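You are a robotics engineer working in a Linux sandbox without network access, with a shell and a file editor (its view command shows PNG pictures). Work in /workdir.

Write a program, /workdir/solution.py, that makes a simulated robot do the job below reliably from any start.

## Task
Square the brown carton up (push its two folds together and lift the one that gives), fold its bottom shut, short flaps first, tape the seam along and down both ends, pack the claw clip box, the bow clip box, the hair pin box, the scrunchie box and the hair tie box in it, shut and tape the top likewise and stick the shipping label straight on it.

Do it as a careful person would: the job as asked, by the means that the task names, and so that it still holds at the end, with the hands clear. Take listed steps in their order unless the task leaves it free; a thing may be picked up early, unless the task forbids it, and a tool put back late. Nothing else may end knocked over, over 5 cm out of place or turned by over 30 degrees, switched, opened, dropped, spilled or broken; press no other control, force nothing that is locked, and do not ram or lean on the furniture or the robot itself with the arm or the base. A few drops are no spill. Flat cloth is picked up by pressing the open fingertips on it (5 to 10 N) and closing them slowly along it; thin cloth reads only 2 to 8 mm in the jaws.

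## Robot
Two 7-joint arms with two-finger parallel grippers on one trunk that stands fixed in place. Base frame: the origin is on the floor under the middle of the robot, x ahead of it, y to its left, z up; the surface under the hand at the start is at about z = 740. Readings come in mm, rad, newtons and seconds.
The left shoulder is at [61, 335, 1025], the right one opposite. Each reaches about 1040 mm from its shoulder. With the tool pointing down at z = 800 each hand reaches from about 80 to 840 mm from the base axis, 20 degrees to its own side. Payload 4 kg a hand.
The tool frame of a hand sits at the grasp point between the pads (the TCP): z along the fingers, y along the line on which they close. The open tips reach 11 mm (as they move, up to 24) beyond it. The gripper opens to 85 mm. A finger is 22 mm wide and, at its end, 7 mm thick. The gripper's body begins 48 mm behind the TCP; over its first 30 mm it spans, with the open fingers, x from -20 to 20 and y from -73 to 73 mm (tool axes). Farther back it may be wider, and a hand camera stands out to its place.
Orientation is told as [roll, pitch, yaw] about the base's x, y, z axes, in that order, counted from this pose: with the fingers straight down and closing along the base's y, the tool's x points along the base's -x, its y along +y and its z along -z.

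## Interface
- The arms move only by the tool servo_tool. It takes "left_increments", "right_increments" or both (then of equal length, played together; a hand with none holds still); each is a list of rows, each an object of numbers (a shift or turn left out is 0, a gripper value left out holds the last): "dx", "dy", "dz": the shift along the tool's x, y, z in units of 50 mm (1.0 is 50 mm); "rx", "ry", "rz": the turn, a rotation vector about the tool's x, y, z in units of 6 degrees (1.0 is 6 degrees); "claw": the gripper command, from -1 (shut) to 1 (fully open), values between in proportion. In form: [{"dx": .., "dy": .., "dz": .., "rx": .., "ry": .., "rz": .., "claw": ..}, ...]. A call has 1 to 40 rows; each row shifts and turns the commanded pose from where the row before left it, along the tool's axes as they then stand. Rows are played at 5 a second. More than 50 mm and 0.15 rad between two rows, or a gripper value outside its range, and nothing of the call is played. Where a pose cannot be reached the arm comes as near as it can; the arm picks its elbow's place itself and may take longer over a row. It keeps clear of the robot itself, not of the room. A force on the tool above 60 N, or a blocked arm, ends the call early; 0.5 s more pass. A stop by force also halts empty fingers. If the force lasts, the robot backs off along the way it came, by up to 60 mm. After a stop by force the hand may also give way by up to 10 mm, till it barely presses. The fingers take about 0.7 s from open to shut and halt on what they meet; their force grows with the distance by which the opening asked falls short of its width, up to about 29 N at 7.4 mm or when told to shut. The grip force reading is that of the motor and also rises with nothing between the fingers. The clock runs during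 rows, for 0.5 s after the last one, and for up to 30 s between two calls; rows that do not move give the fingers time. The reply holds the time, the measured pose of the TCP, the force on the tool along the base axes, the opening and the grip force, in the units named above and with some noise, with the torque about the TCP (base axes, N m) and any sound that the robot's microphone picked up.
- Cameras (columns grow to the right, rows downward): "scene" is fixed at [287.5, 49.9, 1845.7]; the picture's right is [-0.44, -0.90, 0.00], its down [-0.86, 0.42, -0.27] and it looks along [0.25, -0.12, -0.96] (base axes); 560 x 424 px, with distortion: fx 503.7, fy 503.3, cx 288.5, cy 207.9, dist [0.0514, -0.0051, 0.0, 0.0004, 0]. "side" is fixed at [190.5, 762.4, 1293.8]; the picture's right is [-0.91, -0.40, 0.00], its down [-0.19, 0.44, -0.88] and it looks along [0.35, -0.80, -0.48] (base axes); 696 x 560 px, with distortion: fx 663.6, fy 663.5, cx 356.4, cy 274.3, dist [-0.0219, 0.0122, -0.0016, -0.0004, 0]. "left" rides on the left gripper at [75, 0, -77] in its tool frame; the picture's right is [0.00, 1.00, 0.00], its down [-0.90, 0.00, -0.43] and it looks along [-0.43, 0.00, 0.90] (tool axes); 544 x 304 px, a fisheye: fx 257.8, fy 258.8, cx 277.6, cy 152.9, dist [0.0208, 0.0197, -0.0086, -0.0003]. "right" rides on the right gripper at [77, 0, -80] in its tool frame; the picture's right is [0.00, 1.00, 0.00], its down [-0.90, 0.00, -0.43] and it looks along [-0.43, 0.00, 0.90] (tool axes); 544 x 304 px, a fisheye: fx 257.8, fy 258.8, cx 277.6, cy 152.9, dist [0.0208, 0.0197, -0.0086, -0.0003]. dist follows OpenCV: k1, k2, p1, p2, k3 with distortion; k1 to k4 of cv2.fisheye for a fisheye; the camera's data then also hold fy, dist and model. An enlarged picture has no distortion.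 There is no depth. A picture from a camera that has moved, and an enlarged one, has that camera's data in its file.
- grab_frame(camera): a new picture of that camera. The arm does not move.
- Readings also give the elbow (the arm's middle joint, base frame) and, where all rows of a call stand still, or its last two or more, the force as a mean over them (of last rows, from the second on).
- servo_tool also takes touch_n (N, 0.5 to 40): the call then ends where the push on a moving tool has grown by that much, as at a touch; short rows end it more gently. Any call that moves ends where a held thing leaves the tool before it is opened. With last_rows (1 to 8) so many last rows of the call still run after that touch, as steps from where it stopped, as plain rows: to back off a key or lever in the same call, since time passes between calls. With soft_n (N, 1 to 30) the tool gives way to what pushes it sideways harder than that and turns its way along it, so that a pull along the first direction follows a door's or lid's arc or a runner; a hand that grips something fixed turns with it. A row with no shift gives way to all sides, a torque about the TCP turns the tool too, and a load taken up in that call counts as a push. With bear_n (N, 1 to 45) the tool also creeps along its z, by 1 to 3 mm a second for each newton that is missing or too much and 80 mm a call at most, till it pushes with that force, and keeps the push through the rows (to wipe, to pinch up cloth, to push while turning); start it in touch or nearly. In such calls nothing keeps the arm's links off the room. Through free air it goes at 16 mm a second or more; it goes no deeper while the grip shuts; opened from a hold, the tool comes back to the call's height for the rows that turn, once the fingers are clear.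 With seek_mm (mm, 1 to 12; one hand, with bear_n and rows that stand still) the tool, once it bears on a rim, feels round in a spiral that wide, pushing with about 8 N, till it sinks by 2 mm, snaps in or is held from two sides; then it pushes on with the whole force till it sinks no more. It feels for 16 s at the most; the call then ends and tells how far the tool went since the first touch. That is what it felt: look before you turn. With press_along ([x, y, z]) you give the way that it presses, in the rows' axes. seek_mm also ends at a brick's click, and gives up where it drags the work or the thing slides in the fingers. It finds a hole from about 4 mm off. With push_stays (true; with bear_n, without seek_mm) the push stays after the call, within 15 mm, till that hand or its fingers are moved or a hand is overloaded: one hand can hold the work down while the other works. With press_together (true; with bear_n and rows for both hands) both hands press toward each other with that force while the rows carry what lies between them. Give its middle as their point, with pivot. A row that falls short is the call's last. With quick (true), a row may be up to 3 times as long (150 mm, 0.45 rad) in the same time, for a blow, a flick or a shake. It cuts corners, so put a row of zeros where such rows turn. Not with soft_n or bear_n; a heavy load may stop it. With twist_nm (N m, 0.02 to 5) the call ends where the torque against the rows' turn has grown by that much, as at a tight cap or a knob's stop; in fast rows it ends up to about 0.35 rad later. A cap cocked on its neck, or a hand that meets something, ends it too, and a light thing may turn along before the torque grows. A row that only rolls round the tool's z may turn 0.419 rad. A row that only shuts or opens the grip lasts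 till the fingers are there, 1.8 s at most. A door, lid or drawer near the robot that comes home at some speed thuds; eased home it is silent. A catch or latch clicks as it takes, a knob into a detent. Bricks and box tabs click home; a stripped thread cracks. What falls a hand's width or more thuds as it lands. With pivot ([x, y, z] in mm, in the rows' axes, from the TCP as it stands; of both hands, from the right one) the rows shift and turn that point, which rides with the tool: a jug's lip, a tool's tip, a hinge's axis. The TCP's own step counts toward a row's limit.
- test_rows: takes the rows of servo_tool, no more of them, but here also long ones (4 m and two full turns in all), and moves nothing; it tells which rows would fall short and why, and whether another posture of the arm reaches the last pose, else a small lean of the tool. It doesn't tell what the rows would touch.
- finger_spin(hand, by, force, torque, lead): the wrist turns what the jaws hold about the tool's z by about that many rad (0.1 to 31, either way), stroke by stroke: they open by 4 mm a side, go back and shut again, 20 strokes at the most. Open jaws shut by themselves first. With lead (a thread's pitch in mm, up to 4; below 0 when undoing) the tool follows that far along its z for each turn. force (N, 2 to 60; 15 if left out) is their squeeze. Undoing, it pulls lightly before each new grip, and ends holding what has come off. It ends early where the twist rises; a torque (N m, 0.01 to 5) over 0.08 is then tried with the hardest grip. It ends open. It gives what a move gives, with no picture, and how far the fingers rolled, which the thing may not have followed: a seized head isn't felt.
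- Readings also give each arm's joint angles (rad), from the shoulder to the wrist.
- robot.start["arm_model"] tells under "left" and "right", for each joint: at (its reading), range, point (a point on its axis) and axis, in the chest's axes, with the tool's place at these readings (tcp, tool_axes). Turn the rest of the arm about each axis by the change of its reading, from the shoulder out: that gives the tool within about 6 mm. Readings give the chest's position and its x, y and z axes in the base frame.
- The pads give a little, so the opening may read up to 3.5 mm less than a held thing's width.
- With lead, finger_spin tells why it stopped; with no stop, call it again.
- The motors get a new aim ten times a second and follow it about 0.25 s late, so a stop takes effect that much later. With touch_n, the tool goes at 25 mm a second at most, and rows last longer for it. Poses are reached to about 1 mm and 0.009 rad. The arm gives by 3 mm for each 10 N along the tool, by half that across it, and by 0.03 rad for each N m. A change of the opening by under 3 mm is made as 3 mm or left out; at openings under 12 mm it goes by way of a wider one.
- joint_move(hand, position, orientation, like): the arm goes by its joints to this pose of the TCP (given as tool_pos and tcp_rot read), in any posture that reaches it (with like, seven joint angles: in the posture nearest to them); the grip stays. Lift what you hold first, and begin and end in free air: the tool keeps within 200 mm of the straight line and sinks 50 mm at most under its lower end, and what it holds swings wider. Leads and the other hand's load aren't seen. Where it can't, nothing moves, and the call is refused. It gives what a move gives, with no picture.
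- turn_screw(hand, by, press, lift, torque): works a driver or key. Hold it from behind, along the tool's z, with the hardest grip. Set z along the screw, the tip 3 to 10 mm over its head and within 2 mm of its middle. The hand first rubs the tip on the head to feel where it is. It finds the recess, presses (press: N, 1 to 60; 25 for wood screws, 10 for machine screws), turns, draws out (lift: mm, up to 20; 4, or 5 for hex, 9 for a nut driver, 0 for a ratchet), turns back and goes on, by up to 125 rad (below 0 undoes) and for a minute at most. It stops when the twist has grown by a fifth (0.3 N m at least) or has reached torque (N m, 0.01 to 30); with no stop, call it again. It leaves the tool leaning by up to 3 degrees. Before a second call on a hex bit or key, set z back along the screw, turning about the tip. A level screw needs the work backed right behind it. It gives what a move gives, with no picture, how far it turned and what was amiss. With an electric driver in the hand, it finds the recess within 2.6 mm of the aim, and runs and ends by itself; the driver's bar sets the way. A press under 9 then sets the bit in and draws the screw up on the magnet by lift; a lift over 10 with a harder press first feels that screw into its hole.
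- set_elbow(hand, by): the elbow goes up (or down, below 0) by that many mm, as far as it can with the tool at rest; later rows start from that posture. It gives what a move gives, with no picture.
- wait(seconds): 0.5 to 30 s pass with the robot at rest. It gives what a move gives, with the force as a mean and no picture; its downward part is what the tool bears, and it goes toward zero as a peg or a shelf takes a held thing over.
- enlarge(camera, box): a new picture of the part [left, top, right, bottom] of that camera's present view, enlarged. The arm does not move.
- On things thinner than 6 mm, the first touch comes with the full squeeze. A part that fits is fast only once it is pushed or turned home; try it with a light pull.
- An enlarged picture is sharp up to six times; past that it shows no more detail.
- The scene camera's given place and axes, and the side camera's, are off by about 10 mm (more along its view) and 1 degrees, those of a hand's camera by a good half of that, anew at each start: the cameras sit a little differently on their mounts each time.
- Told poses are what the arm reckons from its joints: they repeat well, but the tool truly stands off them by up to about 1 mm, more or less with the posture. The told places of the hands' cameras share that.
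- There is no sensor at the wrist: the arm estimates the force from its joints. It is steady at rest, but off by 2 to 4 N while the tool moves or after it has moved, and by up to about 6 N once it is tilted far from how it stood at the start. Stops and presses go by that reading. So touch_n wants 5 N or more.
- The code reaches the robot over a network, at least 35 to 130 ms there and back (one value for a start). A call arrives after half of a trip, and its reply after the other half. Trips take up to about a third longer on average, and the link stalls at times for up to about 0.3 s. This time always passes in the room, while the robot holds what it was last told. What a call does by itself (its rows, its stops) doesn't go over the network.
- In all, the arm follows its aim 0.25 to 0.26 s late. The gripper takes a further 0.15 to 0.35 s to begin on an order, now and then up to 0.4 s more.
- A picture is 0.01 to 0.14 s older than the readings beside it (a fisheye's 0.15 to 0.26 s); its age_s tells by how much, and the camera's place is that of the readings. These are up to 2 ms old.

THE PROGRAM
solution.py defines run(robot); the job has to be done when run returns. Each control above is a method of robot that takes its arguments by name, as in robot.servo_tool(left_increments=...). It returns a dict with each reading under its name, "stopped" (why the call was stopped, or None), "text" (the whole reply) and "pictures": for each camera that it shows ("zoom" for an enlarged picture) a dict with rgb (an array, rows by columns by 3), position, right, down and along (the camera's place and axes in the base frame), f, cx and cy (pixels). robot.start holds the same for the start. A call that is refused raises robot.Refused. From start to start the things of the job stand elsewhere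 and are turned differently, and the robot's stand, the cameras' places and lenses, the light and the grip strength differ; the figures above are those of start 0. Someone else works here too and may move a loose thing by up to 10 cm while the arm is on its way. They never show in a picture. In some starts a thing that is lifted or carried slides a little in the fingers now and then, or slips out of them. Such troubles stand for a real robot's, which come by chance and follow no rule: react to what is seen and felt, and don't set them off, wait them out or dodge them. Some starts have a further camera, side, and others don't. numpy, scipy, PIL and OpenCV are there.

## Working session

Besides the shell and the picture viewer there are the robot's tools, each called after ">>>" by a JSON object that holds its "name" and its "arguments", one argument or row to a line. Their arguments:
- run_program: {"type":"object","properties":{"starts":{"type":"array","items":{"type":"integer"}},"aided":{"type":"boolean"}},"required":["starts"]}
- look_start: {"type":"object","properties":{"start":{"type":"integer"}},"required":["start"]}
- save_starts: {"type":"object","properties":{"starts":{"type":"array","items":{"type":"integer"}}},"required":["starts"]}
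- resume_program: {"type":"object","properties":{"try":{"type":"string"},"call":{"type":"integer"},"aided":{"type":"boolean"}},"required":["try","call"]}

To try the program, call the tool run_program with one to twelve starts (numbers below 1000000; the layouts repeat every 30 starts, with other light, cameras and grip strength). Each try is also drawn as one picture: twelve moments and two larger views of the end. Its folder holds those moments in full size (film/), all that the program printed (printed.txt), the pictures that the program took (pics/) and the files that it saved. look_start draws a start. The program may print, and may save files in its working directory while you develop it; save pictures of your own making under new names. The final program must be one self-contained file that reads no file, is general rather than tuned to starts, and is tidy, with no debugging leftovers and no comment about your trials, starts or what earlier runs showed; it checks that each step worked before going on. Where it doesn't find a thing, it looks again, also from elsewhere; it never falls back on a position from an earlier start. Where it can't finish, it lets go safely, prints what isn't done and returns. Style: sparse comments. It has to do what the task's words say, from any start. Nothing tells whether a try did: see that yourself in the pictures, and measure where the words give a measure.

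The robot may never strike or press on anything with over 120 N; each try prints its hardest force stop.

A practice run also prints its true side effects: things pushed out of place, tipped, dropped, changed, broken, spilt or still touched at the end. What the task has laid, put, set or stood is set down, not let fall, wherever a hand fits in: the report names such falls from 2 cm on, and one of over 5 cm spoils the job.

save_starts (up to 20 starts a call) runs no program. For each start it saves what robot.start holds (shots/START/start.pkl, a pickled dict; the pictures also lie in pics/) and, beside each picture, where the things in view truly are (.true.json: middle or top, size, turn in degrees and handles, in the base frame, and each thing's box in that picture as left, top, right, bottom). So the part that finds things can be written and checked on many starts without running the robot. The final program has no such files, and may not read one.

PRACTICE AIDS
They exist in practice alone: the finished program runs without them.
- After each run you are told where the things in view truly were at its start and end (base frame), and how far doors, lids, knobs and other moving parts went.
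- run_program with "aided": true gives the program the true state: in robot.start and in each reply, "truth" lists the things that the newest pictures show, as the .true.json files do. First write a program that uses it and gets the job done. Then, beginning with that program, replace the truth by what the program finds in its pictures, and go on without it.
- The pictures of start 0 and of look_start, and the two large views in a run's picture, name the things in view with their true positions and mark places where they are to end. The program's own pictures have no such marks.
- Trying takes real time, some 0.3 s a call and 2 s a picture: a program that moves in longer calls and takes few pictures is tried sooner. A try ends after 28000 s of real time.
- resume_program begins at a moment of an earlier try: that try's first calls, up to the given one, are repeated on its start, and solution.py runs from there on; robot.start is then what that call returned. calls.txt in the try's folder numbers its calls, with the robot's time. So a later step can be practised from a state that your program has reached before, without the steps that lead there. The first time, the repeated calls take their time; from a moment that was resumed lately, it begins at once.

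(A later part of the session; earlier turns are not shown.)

>>> {"name": "run_program", "arguments": {
  "starts": [212,219,226,218,235,237,216,221,231,239],
  "aided": true
}}

```text
start 212: the program ran to its end; ended at 1610 s after 803 calls; force stops 0; side effects: none; picture: runs/091_start212/film.png
truly, at the start (base frame, mm): claw clip box middle [390.0, -412.0, 761.0], turned 58.0 degrees; brown carton inside top [411.0, -30.0, 818.0], turned -131.0 degrees; bow clip box middle [447.0, -331.0, 757.0], turned 53.0 degrees; hair pin box middle [445.0, -453.0, 754.0], turned 54.0 degrees; scrunchie box middle [536.0, -384.0, 761.0], turned 60.0 degrees; hair tie box middle [499.0, -487.0, 758.0], turned 57.0 degrees; shipping label middle [471.0, 407.0, 815.0], turned -112.0 degrees; brown carton left bottom flap middle [400.0, 19.0, 748.0], turned to 0.0 degrees (shut 90.0, open 0.0); brown carton front bottom flap middle [378.0, -1.0, 742.0], turned to 0.0 degrees (shut 90.0, open 0.0); brown carton left wall middle [461.0, -33.0, 748.0], turned to 2.0 degrees (shut 90.0, open 0.0); white order tray middle [472.0, -408.0, 747.0], turned 56.0 degrees; brown carton back bottom flap middle [280.0, -115.0, 751.0], turned to 0.0 degrees (shut 90.0, open 0.0); brown carton left top flap middle [522.0, -85.0, 748.0], turned to 0.0 degrees (shut 90.0, open 0.0); brown carton back wall middle [344.0, -170.0, 751.0], turned to 178.0 degrees (shut 90.0, open 0.0); brown carton front top flap middle [505.0, -110.0, 742.0], turned to 0.0 degrees (shut 90.0, open 0.0); brown carton right bottom flap middle [264.0, -141.0, 744.0], turned to -0.0 degrees (shut 90.0, open 0.0)
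truly, at the end (base frame, mm): brown carton middle [543.0, -130.0, 788.0], turned -118.0 degrees; claw clip box middle [501.0, -108.0, 761.0], turned 152.0 degrees; brown carton inside top [475.0, -93.0, 748.0], turned -118.0 degrees; scrunchie box middle [437.0, -72.0, 784.0], turned 62.0 degrees; shipping label middle [443.0, -81.0, 835.0], turned -27.0 degrees; label feeder middle [502.0, 394.0, 793.0], turned -112.0 degrees; blue tape gun middle [419.0, 237.0, 769.0], turned 0.0 degrees; brown carton right top flap middle [442.0, -154.0, 829.0], turned to 89.7 degrees (shut 90.0, open 0.0); white order tray middle [496.0, -419.0, 747.0], turned 48.0 degrees; brown carton right wall middle [424.0, -188.0, 787.0], turned to 89.5 degrees (shut 90.0, open 0.0); brown carton front top flap middle [509.0, -112.0, 834.0], turned to 89.4 degrees (shut 90.0, open 0.0); brown carton back top flap middle [440.0, -76.0, 833.0], turned to 90.0 degrees (shut 90.0, open 0.0); brown carton right bottom flap middle [442.0, -154.0, 746.0], turned to 89.7 degrees (shut 90.0, open 0.0)
truly, parts that move: brown carton left bottom flap turns from 90 (shut) to 0 (open) degrees: 0 at the start, 0 to 159.8 on the way, 89.7 at the end; brown carton front bottom flap turns from 90 (shut) to 0 (open) degrees: 0 at the start, 0 to 90.3 on the way, 90 at the end; brown carton left wall turns from 90 (shut) to 0 (open) degrees: 2 at the start, 2 to 90.8 on the way, 89.5 at the end; brown carton back bottom flap turns from 90 (shut) to 0 (open) degrees: 0 at the start, 0 to 90.3 on the way, 89.9 at the end; brown carton left top flap turns from 90 (shut) to 0 (open) degrees: 0 at the start, 0 to 154.4 on the way, 93.6 at the end; brown carton back wall turns from 90 (shut) to 0 (open) degrees: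 178 at the start, 47.3 to 178 on the way, 90.5 at the end; brown carton front top flap turns from 90 (shut) to 0 (open) degrees: 0 at the start, -52.3 to 89.5 on the way, 89.4 at the end; brown carton right bottom flap turns from 90 (shut) to 0 (open) degrees: -0 at the start, -0 to 140.5 on the way, 89.7 at the end
RESULT 2020 s real, 0 troubles:

start 219: the program ran to its end; ended at 1609 s after 789 calls; force stops 0; side effects: none; picture: runs/091_start219/film.png
truly, at the start (base frame, mm): brown carton middle [488.0, 5.0, 742.0], turned -91.0 degrees; claw clip box middle [539.0, -319.0, 761.0], turned -9.0 degrees; brown carton inside top [449.0, 5.0, 818.0], turned -91.0 degrees; bow clip box middle [635.0, -339.0, 757.0], turned -14.0 degrees; hair pin box middle [522.0, -385.0, 754.0], turned -13.0 degrees; scrunchie box middle [621.0, -443.0, 761.0], turned -7.0 degrees; hair tie box middle [512.0, -448.0, 758.0], turned -10.0 degrees; shipping label middle [480.0, 457.0, 815.0], turned -100.0 degrees; white order tray middle [574.0, -393.0, 747.0], turned -11.0 degrees; brown carton left bottom flap middle [409.0, 36.0, 748.0], turned to 0.0 degrees (shut 90.0, open 0.0); brown carton left wall middle [489.0, 35.0, 748.0], turned to 2.0 degrees (shut 90.0, open 0.0); brown carton front bottom flap middle [405.0, 6.0, 742.0], turned to 0.0 degrees (shut 90.0, open 0.0); blue tape gun middle [449.0, 284.0, 769.0], turned -2.0 degrees; brown carton left top flap middle [569.0, 33.0, 748.0], turned to 0.0 degrees (shut 90.0, open 0.0); brown carton right top flap middle [565.0, -177.0, 744.0], turned to -0.0 degrees (shut 90.0, open 0.0); brown carton right wall middle [485.0, -175.0, 744.0], turned to 2.0 degrees (shut 90.0, open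 0.0)
truly, at the end (base frame, mm): brown carton middle [553.0, -92.0, 787.0], turned -132.0 degrees; claw clip box middle [518.0, -62.0, 761.0], turned 138.0 degrees; brown carton inside top [496.0, -41.0, 748.0], turned -132.0 degrees; bow clip box middle [520.0, -64.0, 790.0], turned 138.0 degrees; hair pin box middle [467.0, -16.0, 757.0], turned 48.0 degrees; scrunchie box middle [464.0, -13.0, 784.0], turned 48.0 degrees; hair tie box middle [503.0, -48.0, 817.0], turned 139.0 degrees; shipping label middle [464.0, -21.0, 835.0], turned -41.0 degrees; blue tape gun middle [439.0, 283.0, 769.0], turned -1.0 degrees; label feeder middle [513.0, 451.0, 793.0], turned -100.0 degrees; white order tray middle [574.0, -393.0, 747.0], turned -11.0 degrees; brown carton right top flap middle [447.0, -93.0, 827.0], turned to 93.1 degrees (shut 90.0, open 0.0); brown carton right wall middle [423.0, -122.0, 787.0], turned to 88.0 degrees (shut 90.0, open 0.0); brown carton front top flap middle [525.0, -66.0, 833.0], turned to 90.0 degrees (shut 90.0, open 0.0); brown carton left top flap middle [541.0, 8.0, 829.0], turned to 91.0 degrees (shut 90.0, open 0.0); brown carton back top flap middle [464.0, -18.0, 833.0], turned to 89.9 degrees (shut 90.0, open 0.0)
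truly, parts that move: brown carton left bottom flap turns from 90 (shut) to 0 (open) degrees: 0 at the start, 0 to 149.2 on the way, 89.7 at the end; brown carton left wall turns from 90 (shut) to 0 (open) degrees: 2 at the start, 2 to 90.6 on the way, 88 at the end; brown carton front bottom flap turns from 90 (shut) to 0 (open) degrees: 0 at the start, 0 to 90.4 on the way, 90 at the end; brown carton left top flap turns from 90 (shut) to 0 (open) degrees: 0 at the start, 0 to 150.2 on the way, 91 at the end; brown carton right top flap turns from 90 (shut) to 0 (open) degrees: -0 at the start, -0 to 153.5 on the way, 93.1 at the end; brown carton right wall turns from 90 (shut) to 0 (open) degrees: 2 at the start, 2 to 132.7 on the way, 88 at the end; brown carton front top flap turns from 90 (shut) to 0 (open) degrees: 0 at the start, -55.5 to 90.1 on the way, 90 at the end; brown carton right bottom flap turns from 90 (shut) to 0 (open) degrees: -0 at the start, -0 to 153.8 on the way, 89.7 at the end
RESULT 1979 s real, 0 troubles:

start 226: the program ran to its end; ended at 1693 s after 822 calls; force stops 0; side effects: none; picture: runs/091_start226/film.png
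truly, at the start (base frame, mm): brown carton middle [525.0, 92.0, 742.0], turned -81.0 degrees; claw clip box middle [407.0, -312.0, 761.0], turned 13.0 degrees; brown carton inside top [486.0, 85.0, 818.0], turned -81.0 degrees; bow clip box middle [503.0, -295.0, 757.0], turned 8.0 degrees; hair pin box middle [416.0, -380.0, 754.0], turned 9.0 degrees; scrunchie box middle [529.0, -396.0, 761.0], turned 15.0 degrees; hair tie box middle [430.0, -442.0, 758.0], turned 12.0 degrees; shipping label middle [555.0, 476.0, 815.0], turned -110.0 degrees; brown carton left wall middle [520.0, 121.0, 748.0], turned to 2.0 degrees (shut 90.0, open 0.0); blue tape gun middle [500.0, 301.0, 769.0], turned -1.0 degrees; brown carton left top flap middle [599.0, 134.0, 748.0], turned to 0.0 degrees (shut 90.0, open 0.0); brown carton left bottom flap middle [441.0, 109.0, 748.0], turned to 0.0 degrees (shut 90.0, open 0.0); brown carton front top flap middle [608.0, 105.0, 742.0], turned to 0.0 degrees (shut 90.0, open 0.0); brown carton front bottom flap middle [442.0, 78.0, 742.0], turned to 0.0 degrees (shut 90.0, open 0.0); white order tray middle [466.0, -368.0, 747.0], turned 11.0 degrees; brown carton back wall middle [549.0, -56.0, 751.0], turned to 178.0 degrees (shut 90.0, open 0.0)
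truly, at the end (base frame, mm): brown carton middle [535.0, -62.0, 788.0], turned -141.0 degrees; claw clip box middle [502.0, -29.0, 761.0], turned 129.0 degrees; brown carton inside top [486.0, -2.0, 748.0], turned -141.0 degrees; bow clip box middle [502.0, -30.0, 790.0], turned 129.0 degrees; hair pin box middle [457.0, 26.0, 757.0], turned 39.0 degrees; scrunchie box middle [454.0, 30.0, 784.0], turned 39.0 degrees; hair tie box middle [486.0, -8.0, 817.0], turned 129.0 degrees; shipping label middle [455.0, 21.0, 835.0], turned -50.0 degrees; blue tape gun middle [489.0, 300.0, 769.0], turned -1.0 degrees; white order tray middle [466.0, -368.0, 747.0], turned 11.0 degrees; label feeder middle [587.0, 464.0, 793.0], turned -110.0 degrees; brown carton back top flap middle [457.0, 24.0, 833.0], turned to 90.2 degrees (shut 90.0, open 0.0); brown carton left top flap middle [538.0, 38.0, 828.0], turned to 91.7 degrees (shut 90.0, open 0.0); brown carton back wall middle [433.0, 54.0, 787.0], turned to 92.4 degrees (shut 90.0, open 0.0); brown carton right top flap middle [429.0, -46.0, 828.0], turned to 92.0 degrees (shut 90.0, open 0.0); brown carton left wall middle [567.0, 63.0, 787.0], turned to 87.6 degrees (shut 90.0, open 0.0)
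truly, parts that move: brown carton left wall turns from 90 (shut) to 0 (open) degrees: 2 at the start, 2 to 90.7 on the way, 87.6 at the end; brown carton left top flap turns from 90 (shut) to 0 (open) degrees: 0 at the start, 0 to 151.4 on the way, 91.7 at the end; brown carton left bottom flap turns from 90 (shut) to 0 (open) degrees: 0 at the start, 0 to 150 on the way, 89.7 at the end; brown carton front top flap turns from 90 (shut) to 0 (open) degrees: 0 at the start, -60.4 to 90.3 on the way, 90.1 at the end; brown carton front bottom flap turns from 90 (shut) to 0 (open) degrees: 0 at the start, 0 to 90.4 on the way, 89.9 at the end; brown carton back wall turns from 90 (shut) to 0 (open) degrees: 178 at the start, 48 to 178 on the way, 92.4 at the end; brown carton back top flap turns from 90 (shut) to 0 (open) degrees: 0 at the start, -50 to 90.3 on the way, 90.2 at the end; brown carton back bottom flap turns from 90 (shut) to 0 (open) degrees: 0 at the start, 0 to 90.4 on the way, 89.9 at the end
RESULT 2125 s real, 1 troubles: tape_seam: the tape did not take

start 218: the program ran to its end; ended at 1653 s after 810 calls; force stops 0; side effects: none; picture: runs/091_start218/film.png
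truly, at the start (base frame, mm): brown carton middle [546.0, 103.0, 742.0], turned -104.0 degrees; claw clip box middle [478.0, -246.0, 761.0], turned -33.0 degrees; brown carton inside top [508.0, 113.0, 818.0], turned -104.0 degrees; bow clip box middle [557.0, -304.0, 757.0], turned -38.0 degrees; hair pin box middle [436.0, -300.0, 754.0], turned -37.0 degrees; scrunchie box middle [503.0, -392.0, 761.0], turned -31.0 degrees; hair tie box middle [401.0, -353.0, 758.0], turned -34.0 degrees; shipping label middle [541.0, 439.0, 815.0], turned -91.0 degrees; blue tape gun middle [474.0, 300.0, 769.0], turned -1.0 degrees; brown carton left bottom flap middle [476.0, 152.0, 748.0], turned to 0.0 degrees (shut 90.0, open 0.0); brown carton left wall middle [554.0, 132.0, 748.0], turned to 2.0 degrees (shut 90.0, open 0.0); brown carton front bottom flap middle [465.0, 123.0, 742.0], turned to 0.0 degrees (shut 90.0, open 0.0); brown carton left top flap middle [631.0, 113.0, 748.0], turned to 0.0 degrees (shut 90.0, open 0.0); brown carton front top flap middle [628.0, 82.0, 742.0], turned to 0.0 degrees (shut 90.0, open 0.0); white order tray middle [479.0, -328.0, 747.0], turned -35.0 degrees; label feeder middle [575.0, 438.0, 793.0], turned -91.0 degrees
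truly, at the end (base frame, mm): brown carton middle [540.0, -56.0, 787.0], turned -140.0 degrees; claw clip box middle [508.0, -22.0, 761.0], turned 130.0 degrees; brown carton inside top [491.0, 3.0, 748.0], turned -140.0 degrees; bow clip box middle [511.0, -24.0, 790.0], turned 130.0 degrees; hair pin box middle [465.0, 32.0, 757.0], turned -140.0 degrees; scrunchie box middle [461.0, 36.0, 784.0], turned 39.0 degrees; hair tie box middle [490.0, 1.0, 817.0], turned 130.0 degrees; shipping label middle [463.0, 29.0, 835.0], turned -50.0 degrees; blue tape gun middle [477.0, 304.0, 769.0], turned 0.0 degrees; white order tray middle [480.0, -330.0, 747.0], turned -35.0 degrees; label feeder middle [575.0, 438.0, 793.0], turned -91.0 degrees; brown carton back top flap middle [465.0, 31.0, 833.0], turned to 89.7 degrees (shut 90.0, open 0.0); brown carton left top flap middle [543.0, 46.0, 829.0], turned to 90.8 degrees (shut 90.0, open 0.0); brown carton back wall middle [440.0, 61.0, 787.0], turned to 90.8 degrees (shut 90.0, open 0.0); brown carton left wall middle [572.0, 70.0, 787.0], turned to 89.2 degrees (shut 90.0, open 0.0); brown carton right top flap middle [437.0, -42.0, 828.0], turned to 91.0 degrees (shut 90.0, open 0.0)
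truly, parts that move: brown carton left bottom flap turns from 90 (shut) to 0 (open) degrees: 0 at the start, 0 to 158.3 on the way, 89.7 at the end; brown carton left wall turns from 90 (shut) to 0 (open) degrees: 2 at the start, 2 to 90.3 on the way, 89.2 at the end; brown carton front bottom flap turns from 90 (shut) to 0 (open) degrees: 0 at the start, 0 to 90.5 on the way, 90 at the end; brown carton left top flap turns from 90 (shut) to 0 (open) degrees: 0 at the start, 0 to 150.1 on the way, 90.8 at the end; brown carton front top flap turns from 90 (shut) to 0 (open) degrees: 0 at the start, -58.7 to 89.9 on the way, 89.8 at the end; brown carton back bottom flap turns from 90 (shut) to 0 (open) degrees: 0 at the start, 0 to 90.5 on the way, 90 at the end; brown carton back top flap turns from 90 (shut) to 0 (open) degrees: 0 at the start, -47.5 to 89.8 on the way, 89.7 at the end; brown carton back wall turns from 90 (shut) to 0 (open) degrees: 178 at the start, 47.2 to 178 on the way, 90.8 at the end
RESULT 2005 s real, 0 troubles:

start 235: the program ran to its end; ended at 1589 s after 797 calls; force stops 0; side effects: none; picture: runs/091_start235/film.png
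truly, at the start (base frame, mm): brown carton middle [538.0, -64.0, 742.0], turned -62.0 degrees; claw clip box middle [738.0, -459.0, 761.0], turned -73.0 degrees; brown carton inside top [503.0, -82.0, 818.0], turned -62.0 degrees; bow clip box middle [761.0, -554.0, 757.0], turned -78.0 degrees; hair pin box middle [671.0, -472.0, 754.0], turned -77.0 degrees; scrunchie box middle [662.0, -586.0, 761.0], turned -71.0 degrees; hair tie box middle [610.0, -490.0, 758.0], turned -74.0 degrees; shipping label middle [575.0, 288.0, 815.0], turned -102.0 degrees; brown carton back bottom flap middle [534.0, -235.0, 751.0], turned to 0.0 degrees (shut 90.0, open 0.0); brown carton left bottom flap middle [453.0, -74.0, 748.0], turned to 0.0 degrees (shut 90.0, open 0.0); brown carton left wall middle [524.0, -37.0, 748.0], turned to 2.0 degrees (shut 90.0, open 0.0); white order tray middle [687.0, -522.0, 747.0], turned -75.0 degrees; brown carton front bottom flap middle [464.0, -103.0, 742.0], turned to 0.0 degrees (shut 90.0, open 0.0); brown carton back wall middle [608.0, -196.0, 751.0], turned to 178.0 degrees (shut 90.0, open 0.0); blue tape gun middle [567.0, 136.0, 769.0], turned 0.0 degrees; brown carton left top flap middle [594.0, 0.0, 748.0], turned to 0.0 degrees (shut 90.0, open 0.0)
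truly, at the end (base frame, mm): brown carton middle [541.0, -191.0, 788.0], turned -120.0 degrees; claw clip box middle [496.0, -168.0, 761.0], turned -29.0 degrees; brown carton inside top [475.0, -153.0, 748.0], turned -120.0 degrees; bow clip box middle [496.0, -169.0, 790.0], turned -30.0 degrees; hair pin box middle [436.0, -138.0, 757.0], turned -120.0 degrees; scrunchie box middle [432.0, -135.0, 784.0], turned -30.0 degrees; hair tie box middle [474.0, -159.0, 817.0], turned -30.0 degrees; shipping label middle [438.0, -142.0, 835.0], turned -29.0 degrees; brown carton right top flap middle [437.0, -214.0, 828.0], turned to 92.4 degrees (shut 90.0, open 0.0); brown carton right wall middle [419.0, -247.0, 787.0], turned to 87.6 degrees (shut 90.0, open 0.0); brown carton front top flap middle [508.0, -172.0, 833.0], turned to 90.1 degrees (shut 90.0, open 0.0); brown carton back top flap middle [438.0, -138.0, 833.0], turned to 90.1 degrees (shut 90.0, open 0.0); label feeder middle [608.0, 281.0, 793.0], turned -102.0 degrees; blue tape gun middle [561.0, 138.0, 769.0], turned 1.0 degrees; brown carton left top flap middle [509.0, -96.0, 827.0], turned to 93.0 degrees (shut 90.0, open 0.0); brown carton back wall middle [405.0, -119.0, 787.0], turned to 92.4 degrees (shut 90.0, open 0.0)
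truly, parts that move: brown carton back bottom flap turns from 90 (shut) to 0 (open) degrees: 0 at the start, 0 to 90.4 on the way, 89.9 at the end; brown carton left bottom flap turns from 90 (shut) to 0 (open) degrees: 0 at the start, 0 to 145.7 on the way, 89.7 at the end; brown carton left wall turns from 90 (shut) to 0 (open) degrees: 2 at the start, 2 to 90.4 on the way, 87.6 at the end; brown carton front bottom flap turns from 90 (shut) to 0 (open) degrees: 0 at the start, 0 to 90.3 on the way, 89.9 at the end; brown carton back wall turns from 90 (shut) to 0 (open) degrees: 178 at the start, 47.4 to 178 on the way, 92.4 at the end; brown carton left top flap turns from 90 (shut) to 0 (open) degrees: 0 at the start, 0 to 153.5 on the way, 93 at the end; brown carton front top flap turns from 90 (shut) to 0 (open) degrees: 0 at the start, -60.7 to 90.2 on the way, 90.1 at the end; brown carton back top flap turns from 90 (shut) to 0 (open) degrees: 0 at the start, -53.1 to 90.2 on the way, 90.1 at the end
RESULT 2000 s real, 1 troubles: stick_label: left hand out of reach, approached as far as the arm can:

start 237: the program ran to its end; ended at 1552 s after 779 calls; force stops 1, the hardest at 60 N; side effects: none; picture: runs/091_start237/film.png
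truly, at the start (base frame, mm): claw clip box middle [359.0, -456.0, 761.0], turned 13.0 degrees; brown carton inside top [355.0, -79.0, 818.0], turned -81.0 degrees; bow clip box middle [456.0, -439.0, 757.0], turned 8.0 degrees; hair pin box middle [368.0, -523.0, 754.0], turned 9.0 degrees; scrunchie box middle [482.0, -540.0, 761.0], turned 15.0 degrees; hair tie box middle [382.0, -586.0, 758.0], turned 12.0 degrees; shipping label middle [436.0, 317.0, 815.0], turned -117.0 degrees; white order tray middle [419.0, -512.0, 747.0], turned 11.0 degrees; brown carton left wall middle [390.0, -43.0, 748.0], turned to 2.0 degrees (shut 90.0, open 0.0); brown carton left bottom flap middle [311.0, -56.0, 748.0], turned to 0.0 degrees (shut 90.0, open 0.0); brown carton front bottom flap middle [312.0, -86.0, 742.0], turned to 0.0 degrees (shut 90.0, open 0.0); brown carton left top flap middle [468.0, -30.0, 748.0], turned to 0.0 degrees (shut 90.0, open 0.0); brown carton front top flap middle [477.0, -59.0, 742.0], turned to 0.0 degrees (shut 90.0, open 0.0); blue tape gun middle [417.0, 138.0, 769.0], turned -3.0 degrees; brown carton back wall middle [419.0, -220.0, 751.0], turned to 178.0 degrees (shut 90.0, open 0.0); brown carton back bottom flap middle [336.0, -234.0, 751.0], turned to 0.0 degrees (shut 90.0, open 0.0)
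truly, at the end (base frame, mm): brown carton middle [520.0, -190.0, 788.0], turned -122.0 degrees; brown carton inside top [455.0, -150.0, 748.0], turned -122.0 degrees; bow clip box middle [485.0, -168.0, 790.0], turned 148.0 degrees; hair pin box middle [422.0, -130.0, 757.0], turned 59.0 degrees; scrunchie box middle [417.0, -129.0, 784.0], turned 59.0 degrees; hair tie box middle [465.0, -156.0, 817.0], turned 149.0 degrees; shipping label middle [423.0, -137.0, 835.0], turned -31.0 degrees; label feeder middle [466.0, 302.0, 793.0], turned -117.0 degrees; brown carton right top flap middle [417.0, -210.0, 828.0], turned to 91.1 degrees (shut 90.0, open 0.0); brown carton right wall middle [398.0, -243.0, 787.0], turned to 88.2 degrees (shut 90.0, open 0.0); brown carton front top flap middle [488.0, -170.0, 833.0], turned to 90.0 degrees (shut 90.0, open 0.0); white order tray middle [418.0, -515.0, 747.0], turned 10.0 degrees; brown carton back top flap middle [420.0, -134.0, 833.0], turned to 90.0 degrees (shut 90.0, open 0.0); blue tape gun middle [414.0, 140.0, 769.0], turned -2.0 degrees; brown carton left top flap middle [490.0, -94.0, 828.0], turned to 92.4 degrees (shut 90.0, open 0.0); brown carton back wall middle [387.0, -114.0, 787.0], turned to 91.8 degrees (shut 90.0, open 0.0)
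truly, parts that move: brown carton left wall turns from 90 (shut) to 0 (open) degrees: 2 at the start, 2 to 90.6 on the way, 88.2 at the end; brown carton left bottom flap turns from 90 (shut) to 0 (open) degrees: 0 at the start, 0 to 145.1 on the way, 89.7 at the end; brown carton front bottom flap turns from 90 (shut) to 0 (open) degrees: 0 at the start, 0 to 90.3 on the way, 90 at the end; brown carton left top flap turns from 90 (shut) to 0 (open) degrees: 0 at the start, 0 to 152.5 on the way, 92.4 at the end; brown carton front top flap turns from 90 (shut) to 0 (open) degrees: 0 at the start, -60.5 to 90.1 on the way, 90 at the end; brown carton back wall turns from 90 (shut) to 0 (open) degrees: 178 at the start, 48.1 to 178 on the way, 91.8 at the end; brown carton back bottom flap turns from 90 (shut) to 0 (open) degrees: 0 at the start, 0 to 90.3 on the way, 90 at the end; brown carton back top flap turns from 90 (shut) to 0 (open) degrees: 0 at the start, -50.7 to 90.1 on the way, 90 at the end
RESULT 2002 s real, 1 troubles: square_up: stopped in row 23 (right hand): the force on the tool passe

start 216: the program ran to its end; ended at 1614 s after 812 calls; force stops 0; side effects: none; picture: runs/091_start216/film.png
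truly, at the start (base frame, mm): brown carton middle [460.0, 4.0, 742.0], turned -62.0 degrees; claw clip box middle [459.0, -417.0, 761.0], turned 47.0 degrees; brown carton inside top [425.0, -14.0, 818.0], turned -62.0 degrees; bow clip box middle [529.0, -349.0, 757.0], turned 42.0 degrees; hair pin box middle [504.0, -468.0, 754.0], turned 43.0 degrees; scrunchie box middle [607.0, -418.0, 761.0], turned 49.0 degrees; hair tie box middle [551.0, -512.0, 758.0], turned 46.0 degrees; shipping label middle [502.0, 393.0, 815.0], turned -65.0 degrees; brown carton left top flap middle [517.0, 68.0, 748.0], turned to 0.0 degrees (shut 90.0, open 0.0); brown carton front top flap middle [535.0, 43.0, 742.0], turned to 0.0 degrees (shut 90.0, open 0.0); brown carton left wall middle [446.0, 31.0, 748.0], turned to 2.0 degrees (shut 90.0, open 0.0); carton leaflet middle [773.0, 50.0, 873.0], turned -86.0 degrees; white order tray middle [539.0, -430.0, 747.0], turned 45.0 degrees; blue tape gun middle [440.0, 233.0, 769.0], turned 4.0 degrees; brown carton back top flap middle [604.0, -90.0, 751.0], turned to 0.0 degrees (shut 90.0, open 0.0); brown carton left bottom flap middle [376.0, -6.0, 748.0], turned to 0.0 degrees (shut 90.0, open 0.0)
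truly, at the end (base frame, mm): brown carton middle [558.0, -64.0, 787.0], turned -100.0 degrees; claw clip box middle [511.0, -55.0, 760.0], turned 170.0 degrees; brown carton inside top [482.0, -50.0, 748.0], turned -100.0 degrees; bow clip box middle [516.0, -56.0, 790.0], turned 170.0 degrees; hair pin box middle [451.0, -44.0, 757.0], turned -100.0 degrees; scrunchie box middle [438.0, -42.0, 784.0], turned 80.0 degrees; hair tie box middle [489.0, -52.0, 817.0], turned 170.0 degrees; shipping label middle [445.0, -51.0, 835.0], turned -9.0 degrees; blue tape gun middle [437.0, 232.0, 769.0], turned 5.0 degrees; label feeder middle [533.0, 407.0, 793.0], turned -65.0 degrees; white order tray middle [539.0, -430.0, 747.0], turned 45.0 degrees; brown carton right top flap middle [469.0, -119.0, 828.0], turned to 92.2 degrees (shut 90.0, open 0.0); brown carton right wall middle [463.0, -157.0, 788.0], turned to 88.8 degrees (shut 90.0, open 0.0); brown carton left top flap middle [495.0, 16.0, 829.0], turned to 91.0 degrees (shut 90.0, open 0.0); brown carton left wall middle [501.0, 54.0, 787.0], turned to 88.8 degrees (shut 90.0, open 0.0); brown carton back top flap middle [443.0, -46.0, 833.0], turned to 90.1 degrees (shut 90.0, open 0.0)
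truly, parts that move: brown carton left top flap turns from 90 (shut) to 0 (open) degrees: 0 at the start, 0 to 150.3 on the way, 91 at the end; brown carton front top flap turns from 90 (shut) to 0 (open) degrees: 0 at the start, -60.8 to 90.2 on the way, 90.1 at the end; brown carton left wall turns from 90 (shut) to 0 (open) degrees: 2 at the start, 2 to 91.2 on the way, 88.8 at the end; brown carton back top flap turns from 90 (shut) to 0 (open) degrees: 0 at the start, -49.1 to 90.3 on the way, 90.1 at the end; brown carton left bottom flap turns from 90 (shut) to 0 (open) degrees: 0 at the start, 0 to 158.3 on the way, 89.7 at the end; brown carton front bottom flap turns from 90 (shut) to 0 (open) degrees: 0 at the start, 0 to 90.1 on the way, 89.9 at the end; brown carton back wall turns from 90 (shut) to 0 (open) degrees: 178 at the start, 48.3 to 178 on the way, 91.2 at the end; brown carton back bottom flap turns from 90 (shut) to 0 (open) degrees: 0 at the start, 0 to 90.3 on the way, 89.9 at the end
RESULT 2083 s real, 1 troubles: tape_seam: stopped in row 5 (left hand): the held thing left the tool;

start 221: the program ran to its end; ended at 1620 s after 789 calls; force stops 0; side effects: none; picture: runs/091_start221/film.png
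truly, at the start (base frame, mm): brown carton middle [595.0, 143.0, 742.0], turned -88.0 degrees; claw clip box middle [673.0, -412.0, 761.0], turned 175.0 degrees; brown carton inside top [555.0, 141.0, 818.0], turned -88.0 degrees; bow clip box middle [576.0, -398.0, 757.0], turned 170.0 degrees; hair pin box middle [686.0, -345.0, 754.0], turned 171.0 degrees; scrunchie box middle [583.0, -294.0, 761.0], turned 177.0 degrees; hair tie box middle [691.0, -281.0, 758.0], turned 174.0 degrees; shipping label middle [651.0, 509.0, 815.0], turned -104.0 degrees; brown carton left bottom flap middle [514.0, 170.0, 748.0], turned to 0.0 degrees (shut 90.0, open 0.0); brown carton front bottom flap middle [511.0, 140.0, 742.0], turned to 0.0 degrees (shut 90.0, open 0.0); brown carton left wall middle [594.0, 173.0, 748.0], turned to 2.0 degrees (shut 90.0, open 0.0); brown carton left top flap middle [674.0, 175.0, 748.0], turned to 0.0 degrees (shut 90.0, open 0.0); blue tape gun middle [616.0, 334.0, 769.0], turned -1.0 degrees; brown carton front top flap middle [679.0, 145.0, 742.0], turned to 0.0 degrees (shut 90.0, open 0.0); brown carton back bottom flap middle [515.0, -10.0, 751.0], turned to 0.0 degrees (shut 90.0, open 0.0); brown carton right bottom flap middle [520.0, -40.0, 744.0], turned to -0.0 degrees (shut 90.0, open 0.0)
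truly, at the end (base frame, mm): brown carton middle [580.0, -48.0, 788.0], turned -136.0 degrees; claw clip box middle [545.0, -17.0, 761.0], turned -46.0 degrees; brown carton inside top [527.0, 7.0, 748.0], turned -136.0 degrees; bow clip box middle [547.0, -21.0, 790.0], turned -46.0 degrees; hair pin box middle [496.0, 33.0, 757.0], turned -137.0 degrees; scrunchie box middle [494.0, 36.0, 784.0], turned -136.0 degrees; hair tie box middle [526.0, 2.0, 817.0], turned -46.0 degrees; shipping label middle [496.0, 26.0, 835.0], turned -45.0 degrees; blue tape gun middle [609.0, 331.0, 769.0], turned -1.0 degrees; brown carton right top flap middle [474.0, -41.0, 828.0], turned to 92.1 degrees (shut 90.0, open 0.0); brown carton back top flap middle [496.0, 31.0, 833.0], turned to 90.2 degrees (shut 90.0, open 0.0); brown carton right wall middle [447.0, -68.0, 787.0], turned to 87.5 degrees (shut 90.0, open 0.0); white order tray middle [636.0, -338.0, 747.0], turned 172.0 degrees; brown carton left top flap middle [576.0, 52.0, 828.0], turned to 92.0 degrees (shut 90.0, open 0.0); brown carton back wall middle [470.0, 59.0, 787.0], turned to 92.5 degrees (shut 90.0, open 0.0); brown carton front top flap middle [554.0, -20.0, 833.0], turned to 90.2 degrees (shut 90.0, open 0.0)
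truly, parts that move: brown carton left bottom flap turns from 90 (shut) to 0 (open) degrees: 0 at the start, 0 to 149.5 on the way, 89.7 at the end; brown carton front bottom flap turns from 90 (shut) to 0 (open) degrees: 0 at the start, 0 to 90 on the way, 89.9 at the end; brown carton left wall turns from 90 (shut) to 0 (open) degrees: 2 at the start, 2 to 91.2 on the way, 87.5 at the end; brown carton left top flap turns from 90 (shut) to 0 (open) degrees: 0 at the start, 0 to 151.9 on the way, 92 at the end; brown carton front top flap turns from 90 (shut) to 0 (open) degrees: 0 at the start, -52.5 to 90.3 on the way, 90.2 at the end; brown carton back bottom flap turns from 90 (shut) to 0 (open) degrees: 0 at the start, 0 to 90.4 on the way, 89.9 at the end; brown carton right bottom flap turns from 90 (shut) to 0 (open) degrees: -0 at the start, -0 to 154 on the way, 89.7 at the end; brown carton back wall turns from 90 (shut) to 0 (open) degrees: 178 at the start, 47.9 to 178 on the way, 92.5 at the end
RESULT 1987 s real, 1 troubles: pack: the hair pin box is not where it was

start 231: the program ran to its end; ended at 1633 s after 799 calls; force stops 1, the hardest at 60 N; side effects: none; picture: runs/091_start231/film.png
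truly, at the start (base frame, mm): brown carton middle [444.0, -20.0, 742.0], turned -58.0 degrees; claw clip box middle [395.0, -479.0, 761.0], turned 140.0 degrees; brown carton inside top [411.0, -42.0, 818.0], turned -58.0 degrees; bow clip box middle [324.0, -412.0, 757.0], turned 135.0 degrees; hair pin box middle [444.0, -432.0, 754.0], turned 136.0 degrees; scrunchie box middle [389.0, -331.0, 761.0], turned 142.0 degrees; hair tie box middle [485.0, -383.0, 758.0], turned 139.0 degrees; shipping label middle [451.0, 472.0, 815.0], turned -84.0 degrees; brown carton left wall middle [428.0, 5.0, 748.0], turned to 2.0 degrees (shut 90.0, open 0.0); brown carton left bottom flap middle [361.0, -38.0, 748.0], turned to 0.0 degrees (shut 90.0, open 0.0); brown carton front bottom flap middle [373.0, -65.0, 742.0], turned to 0.0 degrees (shut 90.0, open 0.0); brown carton left top flap middle [496.0, 48.0, 748.0], turned to 0.0 degrees (shut 90.0, open 0.0); white order tray middle [404.0, -398.0, 747.0], turned 138.0 degrees; brown carton front top flap middle [515.0, 25.0, 742.0], turned to 0.0 degrees (shut 90.0, open 0.0); brown carton back wall middle [525.0, -147.0, 751.0], turned to 178.0 degrees (shut 90.0, open 0.0); brown carton back bottom flap middle [454.0, -192.0, 751.0], turned to 0.0 degrees (shut 90.0, open 0.0)
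truly, at the end (base frame, mm): brown carton middle [562.0, -82.0, 788.0], turned -124.0 degrees; brown carton inside top [498.0, -38.0, 748.0], turned -124.0 degrees; bow clip box middle [526.0, -58.0, 791.0], turned 146.0 degrees; hair pin box middle [465.0, -17.0, 757.0], turned 55.0 degrees; scrunchie box middle [461.0, -16.0, 784.0], turned 146.0 degrees; hair tie box middle [503.0, -44.0, 817.0], turned 146.0 degrees; shipping label middle [465.0, -26.0, 836.0], turned -33.0 degrees; blue tape gun middle [393.0, 310.0, 769.0], turned -10.0 degrees; label feeder middle [484.0, 475.0, 793.0], turned -84.0 degrees; white order tray middle [400.0, -399.0, 747.0], turned 140.0 degrees; brown carton right top flap middle [458.0, -96.0, 827.0], turned to 92.6 degrees (shut 90.0, open 0.0); brown carton right wall middle [437.0, -128.0, 787.0], turned to 88.3 degrees (shut 90.0, open 0.0); brown carton front top flap middle [530.0, -60.0, 834.0], turned to 89.3 degrees (shut 90.0, open 0.0); brown carton left top flap middle [537.0, 16.0, 828.0], turned to 91.6 degrees (shut 90.0, open 0.0); brown carton left wall middle [557.0, 48.0, 787.0], turned to 88.3 degrees (shut 90.0, open 0.0); brown carton back top flap middle [464.0, -20.0, 833.0], turned to 90.0 degrees (shut 90.0, open 0.0)
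truly, parts that move: brown carton left wall turns from 90 (shut) to 0 (open) degrees: 2 at the start, 2 to 91.3 on the way, 88.3 at the end; brown carton left bottom flap turns from 90 (shut) to 0 (open) degrees: 0 at the start, 0 to 144.2 on the way, 89.7 at the end; brown carton front bottom flap turns from 90 (shut) to 0 (open) degrees: 0 at the start, 0 to 90.4 on the way, 90 at the end; brown carton left top flap turns from 90 (shut) to 0 (open) degrees: 0 at the start, 0 to 151.3 on the way, 91.6 at the end; brown carton front top flap turns from 90 (shut) to 0 (open) degrees: 0 at the start, -58.2 to 89.4 on the way, 89.3 at the end; brown carton back wall turns from 90 (shut) to 0 (open) degrees: 178 at the start, 48.2 to 178 on the way, 91.7 at the end; brown carton back bottom flap turns from 90 (shut) to 0 (open) degrees: 0 at the start, 0 to 90.2 on the way, 90 at the end; brown carton back top flap turns from 90 (shut) to 0 (open) degrees: 0 at the start, -56.2 to 90.1 on the way, 90 at the end
RESULT 1993 s real, 2 troubles: square_up: stopped in row 24 (right hand): the force on the tool passe; tape_seam: stopped (left hand): the held thing left the tool; the comm

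start 239: the program ran to its end; ended at 1600 s after 765 calls; force stops 0; side effects: none; picture: runs/091_start239/film.png
truly, at the start (base frame, mm): brown carton middle [569.0, -12.0, 742.0], turned -81.0 degrees; claw clip box middle [560.0, -477.0, 761.0], turned 177.0 degrees; brown carton inside top [530.0, -18.0, 818.0], turned -81.0 degrees; bow clip box middle [462.0, -465.0, 757.0], turned 172.0 degrees; hair pin box middle [570.0, -409.0, 754.0], turned 173.0 degrees; scrunchie box middle [466.0, -361.0, 761.0], turned 179.0 degrees; hair tie box middle [574.0, -345.0, 758.0], turned 176.0 degrees; shipping label middle [608.0, 419.0, 815.0], turned -95.0 degrees; white order tray middle [518.0, -406.0, 747.0], turned 175.0 degrees; brown carton left bottom flap middle [485.0, 5.0, 748.0], turned to 0.0 degrees (shut 90.0, open 0.0); brown carton front bottom flap middle [486.0, -25.0, 742.0], turned to 0.0 degrees (shut 90.0, open 0.0); brown carton left wall middle [564.0, 18.0, 748.0], turned to 2.0 degrees (shut 90.0, open 0.0); brown carton right bottom flap middle [518.0, -202.0, 744.0], turned to -0.0 degrees (shut 90.0, open 0.0); brown carton right wall middle [597.0, -190.0, 744.0], turned to 2.0 degrees (shut 90.0, open 0.0); brown carton back bottom flap middle [509.0, -173.0, 751.0], turned to 0.0 degrees (shut 90.0, open 0.0); blue tape gun middle [522.0, 239.0, 769.0], turned 1.0 degrees
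truly, at the end (base frame, mm): brown carton middle [524.0, -130.0, 787.0], turned -128.0 degrees; claw clip box middle [484.0, -103.0, 761.0], turned -38.0 degrees; brown carton inside top [463.0, -83.0, 748.0], turned -128.0 degrees; bow clip box middle [485.0, -104.0, 791.0], turned -38.0 degrees; hair pin box middle [434.0, -63.0, 757.0], turned 52.0 degrees; scrunchie box middle [429.0, -59.0, 784.0], turned 52.0 degrees; hair tie box middle [465.0, -88.0, 817.0], turned -38.0 degrees; shipping label middle [431.0, -66.0, 837.0], turned -38.0 degrees; blue tape gun middle [519.0, 233.0, 769.0], turned 1.0 degrees; white order tray middle [519.0, -404.0, 747.0], turned 174.0 degrees; brown carton right top flap middle [420.0, -137.0, 829.0], turned to 89.6 degrees (shut 90.0, open 0.0); brown carton right wall middle [396.0, -168.0, 787.0], turned to 89.0 degrees (shut 90.0, open 0.0); brown carton front top flap middle [493.0, -107.0, 834.0], turned to 88.5 degrees (shut 90.0, open 0.0); label feeder middle [642.0, 415.0, 793.0], turned -95.0 degrees; brown carton back top flap middle [431.0, -61.0, 834.0], turned to 88.4 degrees (shut 90.0, open 0.0)
truly, parts that move: brown carton left bottom flap turns from 90 (shut) to 0 (open) degrees: 0 at the start, 0 to 145.3 on the way, 89.7 at the end; brown carton front bottom flap turns from 90 (shut) to 0 (open) degrees: 0 at the start, 0 to 90.3 on the way, 90 at the end; brown carton left wall turns from 90 (shut) to 0 (open) degrees: 2 at the start, 2 to 91.1 on the way, 89 at the end; brown carton right bottom flap turns from 90 (shut) to 0 (open) degrees: -0 at the start, -0 to 158.9 on the way, 89.7 at the end; brown carton right wall turns from 90 (shut) to 0 (open) degrees: 2 at the start, 2 to 131.5 on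 the way, 89 at the end; brown carton back bottom flap turns from 90 (shut) to 0 (open) degrees: 0 at the start, 0 to 90.3 on the way, 90 at the end; brown carton left top flap turns from 90 (shut) to 0 (open) degrees: 0 at the start, 0 to 158.1 on the way, 96 at the end; brown carton front top flap turns from 90 (shut) to 0 (open) degrees: 0 at the start, -60.8 to 88.5 on the way, 88.5 at the end
RESULT 2054 s real, 0 troubles:
```

```bash
cd /workdir && cat tmp/tr.py tmp/t3.py && python3 tmp/tr.py 091 6 200
```

```text
import sys, glob, re
B = int(sys.argv[2]) if len(sys.argv) > 2 else 2; N = int(sys.argv[3]) if len(sys.argv) > 3 else 4
for f in sorted(glob.glob('runs/%s*/log.txt' % sys.argv[1])):
    L = [l.rstrip() for l in open(f) if 'REFUSED' not in l and not l.startswith('    jm') and 'set_elbow' not in l and not l.startswith('      go')]; step = ''; n = 0; seen = set()
    for i, l in enumerate(L):
        if l.startswith('#'): step = l.split()[0]
        if re.match(r'\w+: ', l) or l.startswith('The '):
            key = re.sub(r'[\d.]+', '', l)+step
            if key in seen or n >= N: continue
            seen.add(key); n += 1; print('==', f.split('/')[1], step, 'x%d' % sum(re.sub(r'[\d.]+', '', k) == re.sub(r'[\d.]+', '', l) for k in L))
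            for k in L[max(0, i-B):i]: print('     ', k.strip()[:150])
            print('  ', l.replace('approached as far as the arm can', '').replace('; the commanded pose is now the measured one', '')[:190])
import sys; sys.path[:0]=['tmp','.']
from vt import *
ims=[]; names=[]
for run in sorted(f[5:].split('/')[0] for a in sys.argv[1:] for f in glob.glob('runs/%s*/data.pkl'%a)):
    D=data(run)
    for i,d in enumerate(D):
        if d['tag']!='seam_is_taped' or d['hand']!='left': continue
        me=d['me']; t=-me['axis']; g=across(me['axis'])
        top=TOP_UPSIDE_DOWN if me['roll']==90 else TOP_UPRIGHT; middle=at_height(me['place'],top)
        v=view(D[i-1],me['mount'])
        s=stands_out(v, middle+np.outer(range(-90, 91, 15), t), g); out=[np.quantile(s,.2)]
        for k,n in ((i,t),(i+1,-t)):
            out.append(stands_out(view(D[k],me['mount']), middle+LONG/2*n-np.outer((20,30),Z), g).min())
        print(run[-6:], me['roll'], (np.array(out)*100).astype(int), end=' | ')
        if out[0]<.22:
            b,a=np.meshgrid(np.arange(-115,115,1.),np.arange(-80,80,1.)); P=middle+a[...,None]*g+b[...,None]*t
            ims.append(np.uint8(np.clip(np.dstack([v.sample(v.rgb[...,c],P) for c in range(3)]),0,255))); names.append('%s %.2f'%(run[-3:],out[0]))
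    print()
tile(ims,5,230,names)
== 091_start216 #5 x1
      fold_long_flaps t=464 l[-2,-1,0] r[0,0,0] bbf=51 bw=91 fbf=50 lbf=96 lw=89 rbf=88 | c[419,-10,861] y-132 t90
      #5 tape the bottom t=464
      see_carton @36 roll 90 [476,-62] yaw -131 shear 89 flaps [90,90,49,51] err [1,0] 0.5 true 89 [96,88,50,51] [96]
      see_gun @37 [346,209,769] up [0,0,10] err [-2,0,0] 0.4 tilt 0 [98]
      confirm tape gun [1,-1,0] 0.95
      take_gun t=490 l[-1,-2,0] r[2,-1,0] fbf=50 lbf=96 lw=89 rbf=88 | c[419,-10,861] y-132 t90
   tape_seam: stopped in row 5 (left hand): the held thing left the tool
== 091_start221 #10 x1
      pack t=1056 l[0,-1,-1] r[-3,0,-2] btf=-32 bw=92 ftf=-27 lw=88 rbf=90 rw=88 | c[581,-50,787] y-137 t90
      #10 pack the hair pin box t=1056
      see_carton @76 roll 270 [526,2] yaw -137 shear 88 flaps [1,1,-28,-32] err [0,-2] -0.0 true 88 [1,0,-27,-32] [95]
      see_box @77 [689,-344,754] up [0,0,10] err [1,-1,0] 0 tilt 0 [98]
      confirm hair pin box [-47,-13,0] 0.98
      pack t=1073 l[1,-1,-1] r[-2,0,0] btf=-32 fbf=90 ftf=-27 rbf=90 rw=88 | c[581,-50,787] y-137 t90
   pack: the hair pin box is not where it was
== 091_start226 #15 x1
      OTHER POSTURE left [-0.6  0.8 -2.2  1.7 -1.7 -1.2  0.2] [-0.3  1.  -2.4  1.7 -1.4 -1.6  0.2]
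      see_grip @100 36.0 [-197.5   30.     6.1] gap 22.1 true 42.3 193.4 -1.3 []
      confirm carton [2,0,0] 0.97
      hold_seam t=1341 l[0,2,-4] r[-1,0,12] btf=90 bw=92 ftf=90 lbf=90 ltf=92 lw=88 rtf=92 | c[534,-63,787] y-141 t90
      see_grip @102 34.0 [-198.1   30.     8.4] gap 22.1 true 42.3 193.5 -1.2 []
      run_tape t=1356 l[-2,0,-5] r[0,0,11] btf=90 bw=92 ftf=90 lbf=90 ltf=92 lw=88 rtf=92 | c[535,-62,787] y-141 t90
   tape_seam: the tape did not take
== 091_start231 #1 x1
      confirm carton [-1,1,0] 0.99
      see_carton @15 roll 0 [494,-68] yaw -90 shear 2 flaps [-1,0,-2,0] err [1,-2] 0.3 true 2 [0,0,0,0] [98]
      confirm carton [0,1,0] 0.99
      STOP stopped in row 24 (right hand): the force on the tool passed its limit at 60 N ( t=175 [-0.3, 0.3, 1.6] [1.0, -1.3, -0.9]
      push_folds t=175 l[0,0,2] r[1,-1,-1] bw=98 lw=82 rw=82 | c[492,-12,742] y-89 t0
      square_up t=175 l[0,0,2] r[1,-1,-1] bw=98 lw=82 rw=82 | c[492,-12,742] y-89 t0
   square_up: stopped in row 24 (right hand): the force on the tool passed its limit at 60 N (the readings are from after the stop)
== 091_start231 #5 x1
      see_carton @36 roll 90 [502,-41] yaw -123 shear 88 flaps [90,90,48,51] err [3,-2] -0.0 true 88 [88,96,49,51] [96]
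      see_gun @37 [296,308,769] up [0,0,10] err [0,-1,0] 0.9 tilt 0 [98]
      confirm tape gun [1,-2,0] 0.97
      take_gun t=502 l[0,0,-5] r[-1,-2,-1] fbf=49 ftf=1 lbf=88 lw=88 rbf=96 | c[436,4,861] y-123 t90
      OTHER POSTURE left [-1.1  0.5 -1.7  2.1  0.7  1.1 -0.6] [-0.8  0.2 -1.3  1.9  0.7  1.1 -0.1]
      run_tape t=505 l[0,0,-1] r[-1,-3,-2] fbf=49 ftf=1 lbf=88 lw=88 rbf=96 | c[436,4,861] y-123 t90
   tape_seam: stopped (left hand): the held thing left the tool
== 091_start235 #16 x1
      see_label @110 [576,288,815] err [1,0,0] -0.1 [95]
      confirm label [0,1,0] 0.96
      take_label t=1493 l[-1,-1,-2] r[-1,0,-2] btf=90 bw=92 ftf=90 ltf=93 rtf=92 rw=88 | c[541,-191,787] y-120 t90
      see_pinch @112 moved [-3,2,0] 1.0 err [4,0,5] -1.1 tilt 35 [93]
      confirm carton [4,0,0] 0.86
      stick_label t=1525 l[-1,0,0] r[-1,-1,5] bbf=90 btf=90 bw=92 fbf=90 ftf=90 lbf=90 ltf=93 lw=88 | c[541,-191,788] y-120 t90
   stick_label: left hand out of reach, : row 2 (row 2: the arm would meet the other arm; short by 19.0 mm and 0.0 rad)
== 091_start237 #1 x1
      confirm carton [1,0,0] 0.99
      see_carton @15 roll 0 [397,-162] yaw -82 shear 1 flaps [0,0,-4,-1] [98]
      confirm carton [1,0,0] 0.98
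      STOP stopped in row 23 (right hand): the force on the tool passed its limit at 60 N ( t=157 [-0.6, -0.3, -1.5] [0.0, -2.6, -0.5]
      push_folds t=157 l[-1,0,-2] r[0,-3,0] bw=100 lw=80 rw=80 | c[389,-116,742] y-82 t0
      square_up t=157 l[-1,0,-2] r[0,-3,0] bw=100 lw=80 rw=80 | c[389,-116,742] y-82 t0
   square_up: stopped in row 23 (right hand): the force on the tool passed its limit at 60 N (the readings are from after the stop)
```

```bash
cd /workdir && ls runs/091_start231 runs/091_start231/film | head -50; grep -n "" runs/091_start231/calls.txt | sed -n 75,100p | cut -c1-220; sed -n 1,60p runs/091_start231/log.txt | grep -v "jm " | cut -c1-170; cat runs/091_start231/printed.txt | head -20 | cut -c1-300
```

```text
runs/091_start231:
calls.txt
data.pkl
elbow.txt
film
film.png
log.txt
pics
printed.txt
solution.py
states.pkl

runs/091_start231/film:
00_0s.png
01_50s.png
02_86s.png
03_150s.png
04_257s.png
05_393s.png
06_548s.png
07_765s.png
08_945s.png
09_1169s.png
10_1367s.png
11_1633s.png
75:75 126.4 s servo_tool
76:76 133.6 s servo_tool
77:77 135.6 s servo_tool
78:78 137.8 s servo_tool
79:79 139.5 s set_elbow
80:80 141.6 s servo_tool
81:81 142.7 s wait
82:82 142.8 s grab_frame
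83:83 146.0 s servo_tool
84:84 146.9 s servo_tool
85:85 150.3 s joint_move
86:86 152.3 s joint_move
87:87 153.4 s servo_tool
88:88 154.5 s wait
89:89 154.6 s grab_frame
90:90 155.7 s wait
91:91 155.8 s grab_frame
92:92 158.1 s servo_tool
93:93 159.7 s servo_tool
94:94 163.9 s servo_tool
95:95 168.7 s servo_tool
96:96 174.7 s servo_tool
97:97 176.3 s wait
98:98 178.7 s servo_tool
99:99 180.2 s servo_tool
100:100 182.4 s servo_tool
#0 find the things t=0
    survey @0+12 edge 195 wall -593 mounts [array([-2.3,  2.4, 11.2, -1. ,  0. , -0.1]), array([  4.5,  -3.4, -10.7,   0.4,  -0.1,   0.3])] [96,96]
survey t=91 l[-1,0,-1] r[1,0,-1] bw=178 lw=2 | c[444,-20,742] y-58 t0
#1 square the carton up t=91
    set_elbow
    see_carton @12 roll 0 [487,-86] yaw -57 shear 1 flaps [-1,0,-4,-2] err [2,-2] 0.6 true 2 [0,0,0,0] [98]
    confirm carton [-1,1,0] 0.99
    set_elbow
    see_carton @15 roll 0 [494,-68] yaw -90 shear 2 flaps [-1,0,-2,0] err [1,-2] 0.3 true 2 [0,0,0,0] [98]
    confirm carton [0,1,0] 0.99
    STOP stopped in row 24 (right hand): the force on the tool passed its limit at 60 N ( t=175 [-0.3, 0.3, 1.6] [1.0, -1.3, -0.9]
push_folds t=175 l[0,0,2] r[1,-1,-1] bw=98 lw=82 rw=82 | c[492,-12,742] y-89 t0
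square_up t=175 l[0,0,2] r[1,-1,-1] bw=98 lw=82 rw=82 | c[492,-12,742] y-89 t0
square_up: stopped in row 24 (right hand): the force on the tool passed its limit at 60 N (the readings are from after the stop); the commanded pose is now the measured o
    set_elbow
    see_carton @18 roll 0 [495,-42] yaw -90 shear 32 flaps [0,2,9,5] err [2,-1] 0.5 true 32 [0,0,0,0] [94]
    confirm carton [-1,0,0] 0.97
set_creases t=268 l[0,-3,0] r[1,1,-1] bw=93 lw=87 rw=87 | c[494,23,742] y-90 t0
    see_carton @20 roll 0 [494,20] yaw -90 shear 86 flaps [1,1,13,3] err [0,0] 0.0 true 87 [0,0,0,0] [93]
square_up t=272 l[0,-1,0] r[1,1,0] bw=93 lw=87 rw=87 | c[494,23,742] y-90 t0
#2 turn it bottom up t=272
    see_carton @21 roll 0 [495,21] yaw -90 shear 85 flaps [1,0,17,3] err [1,2] -0.2 true 87 [0,0,0,0] [93]
    confirm carton [0,-3,0] 0.96
turn_carton t=318 l[-1,-1,2] r[3,-1,0] lw=89 rw=89 | c[413,-40,861] y-90 t90
    set_elbow
    see_carton @24 roll 90 [492,-42] yaw -89 shear 88 flaps [0,0,1,0] err [2,-1] 0.7 true 89 [0,0,0,0] [96]
#3 fold the short bottom flaps t=333
    see_carton @25 roll 90 [492,-42] yaw -89 shear 89 flaps [0,0,1,0] err [2,-1] 0.6 true 89 [0,0,0,0] [95]
    confirm carton [-1,0,0] 0.97
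RESULT 1993 s real, 2 troubles: square_up: stopped in row 24 (right hand): the force on the tool passe; tape_seam: stopped (left hand): the held thing left the tool; the comm
```

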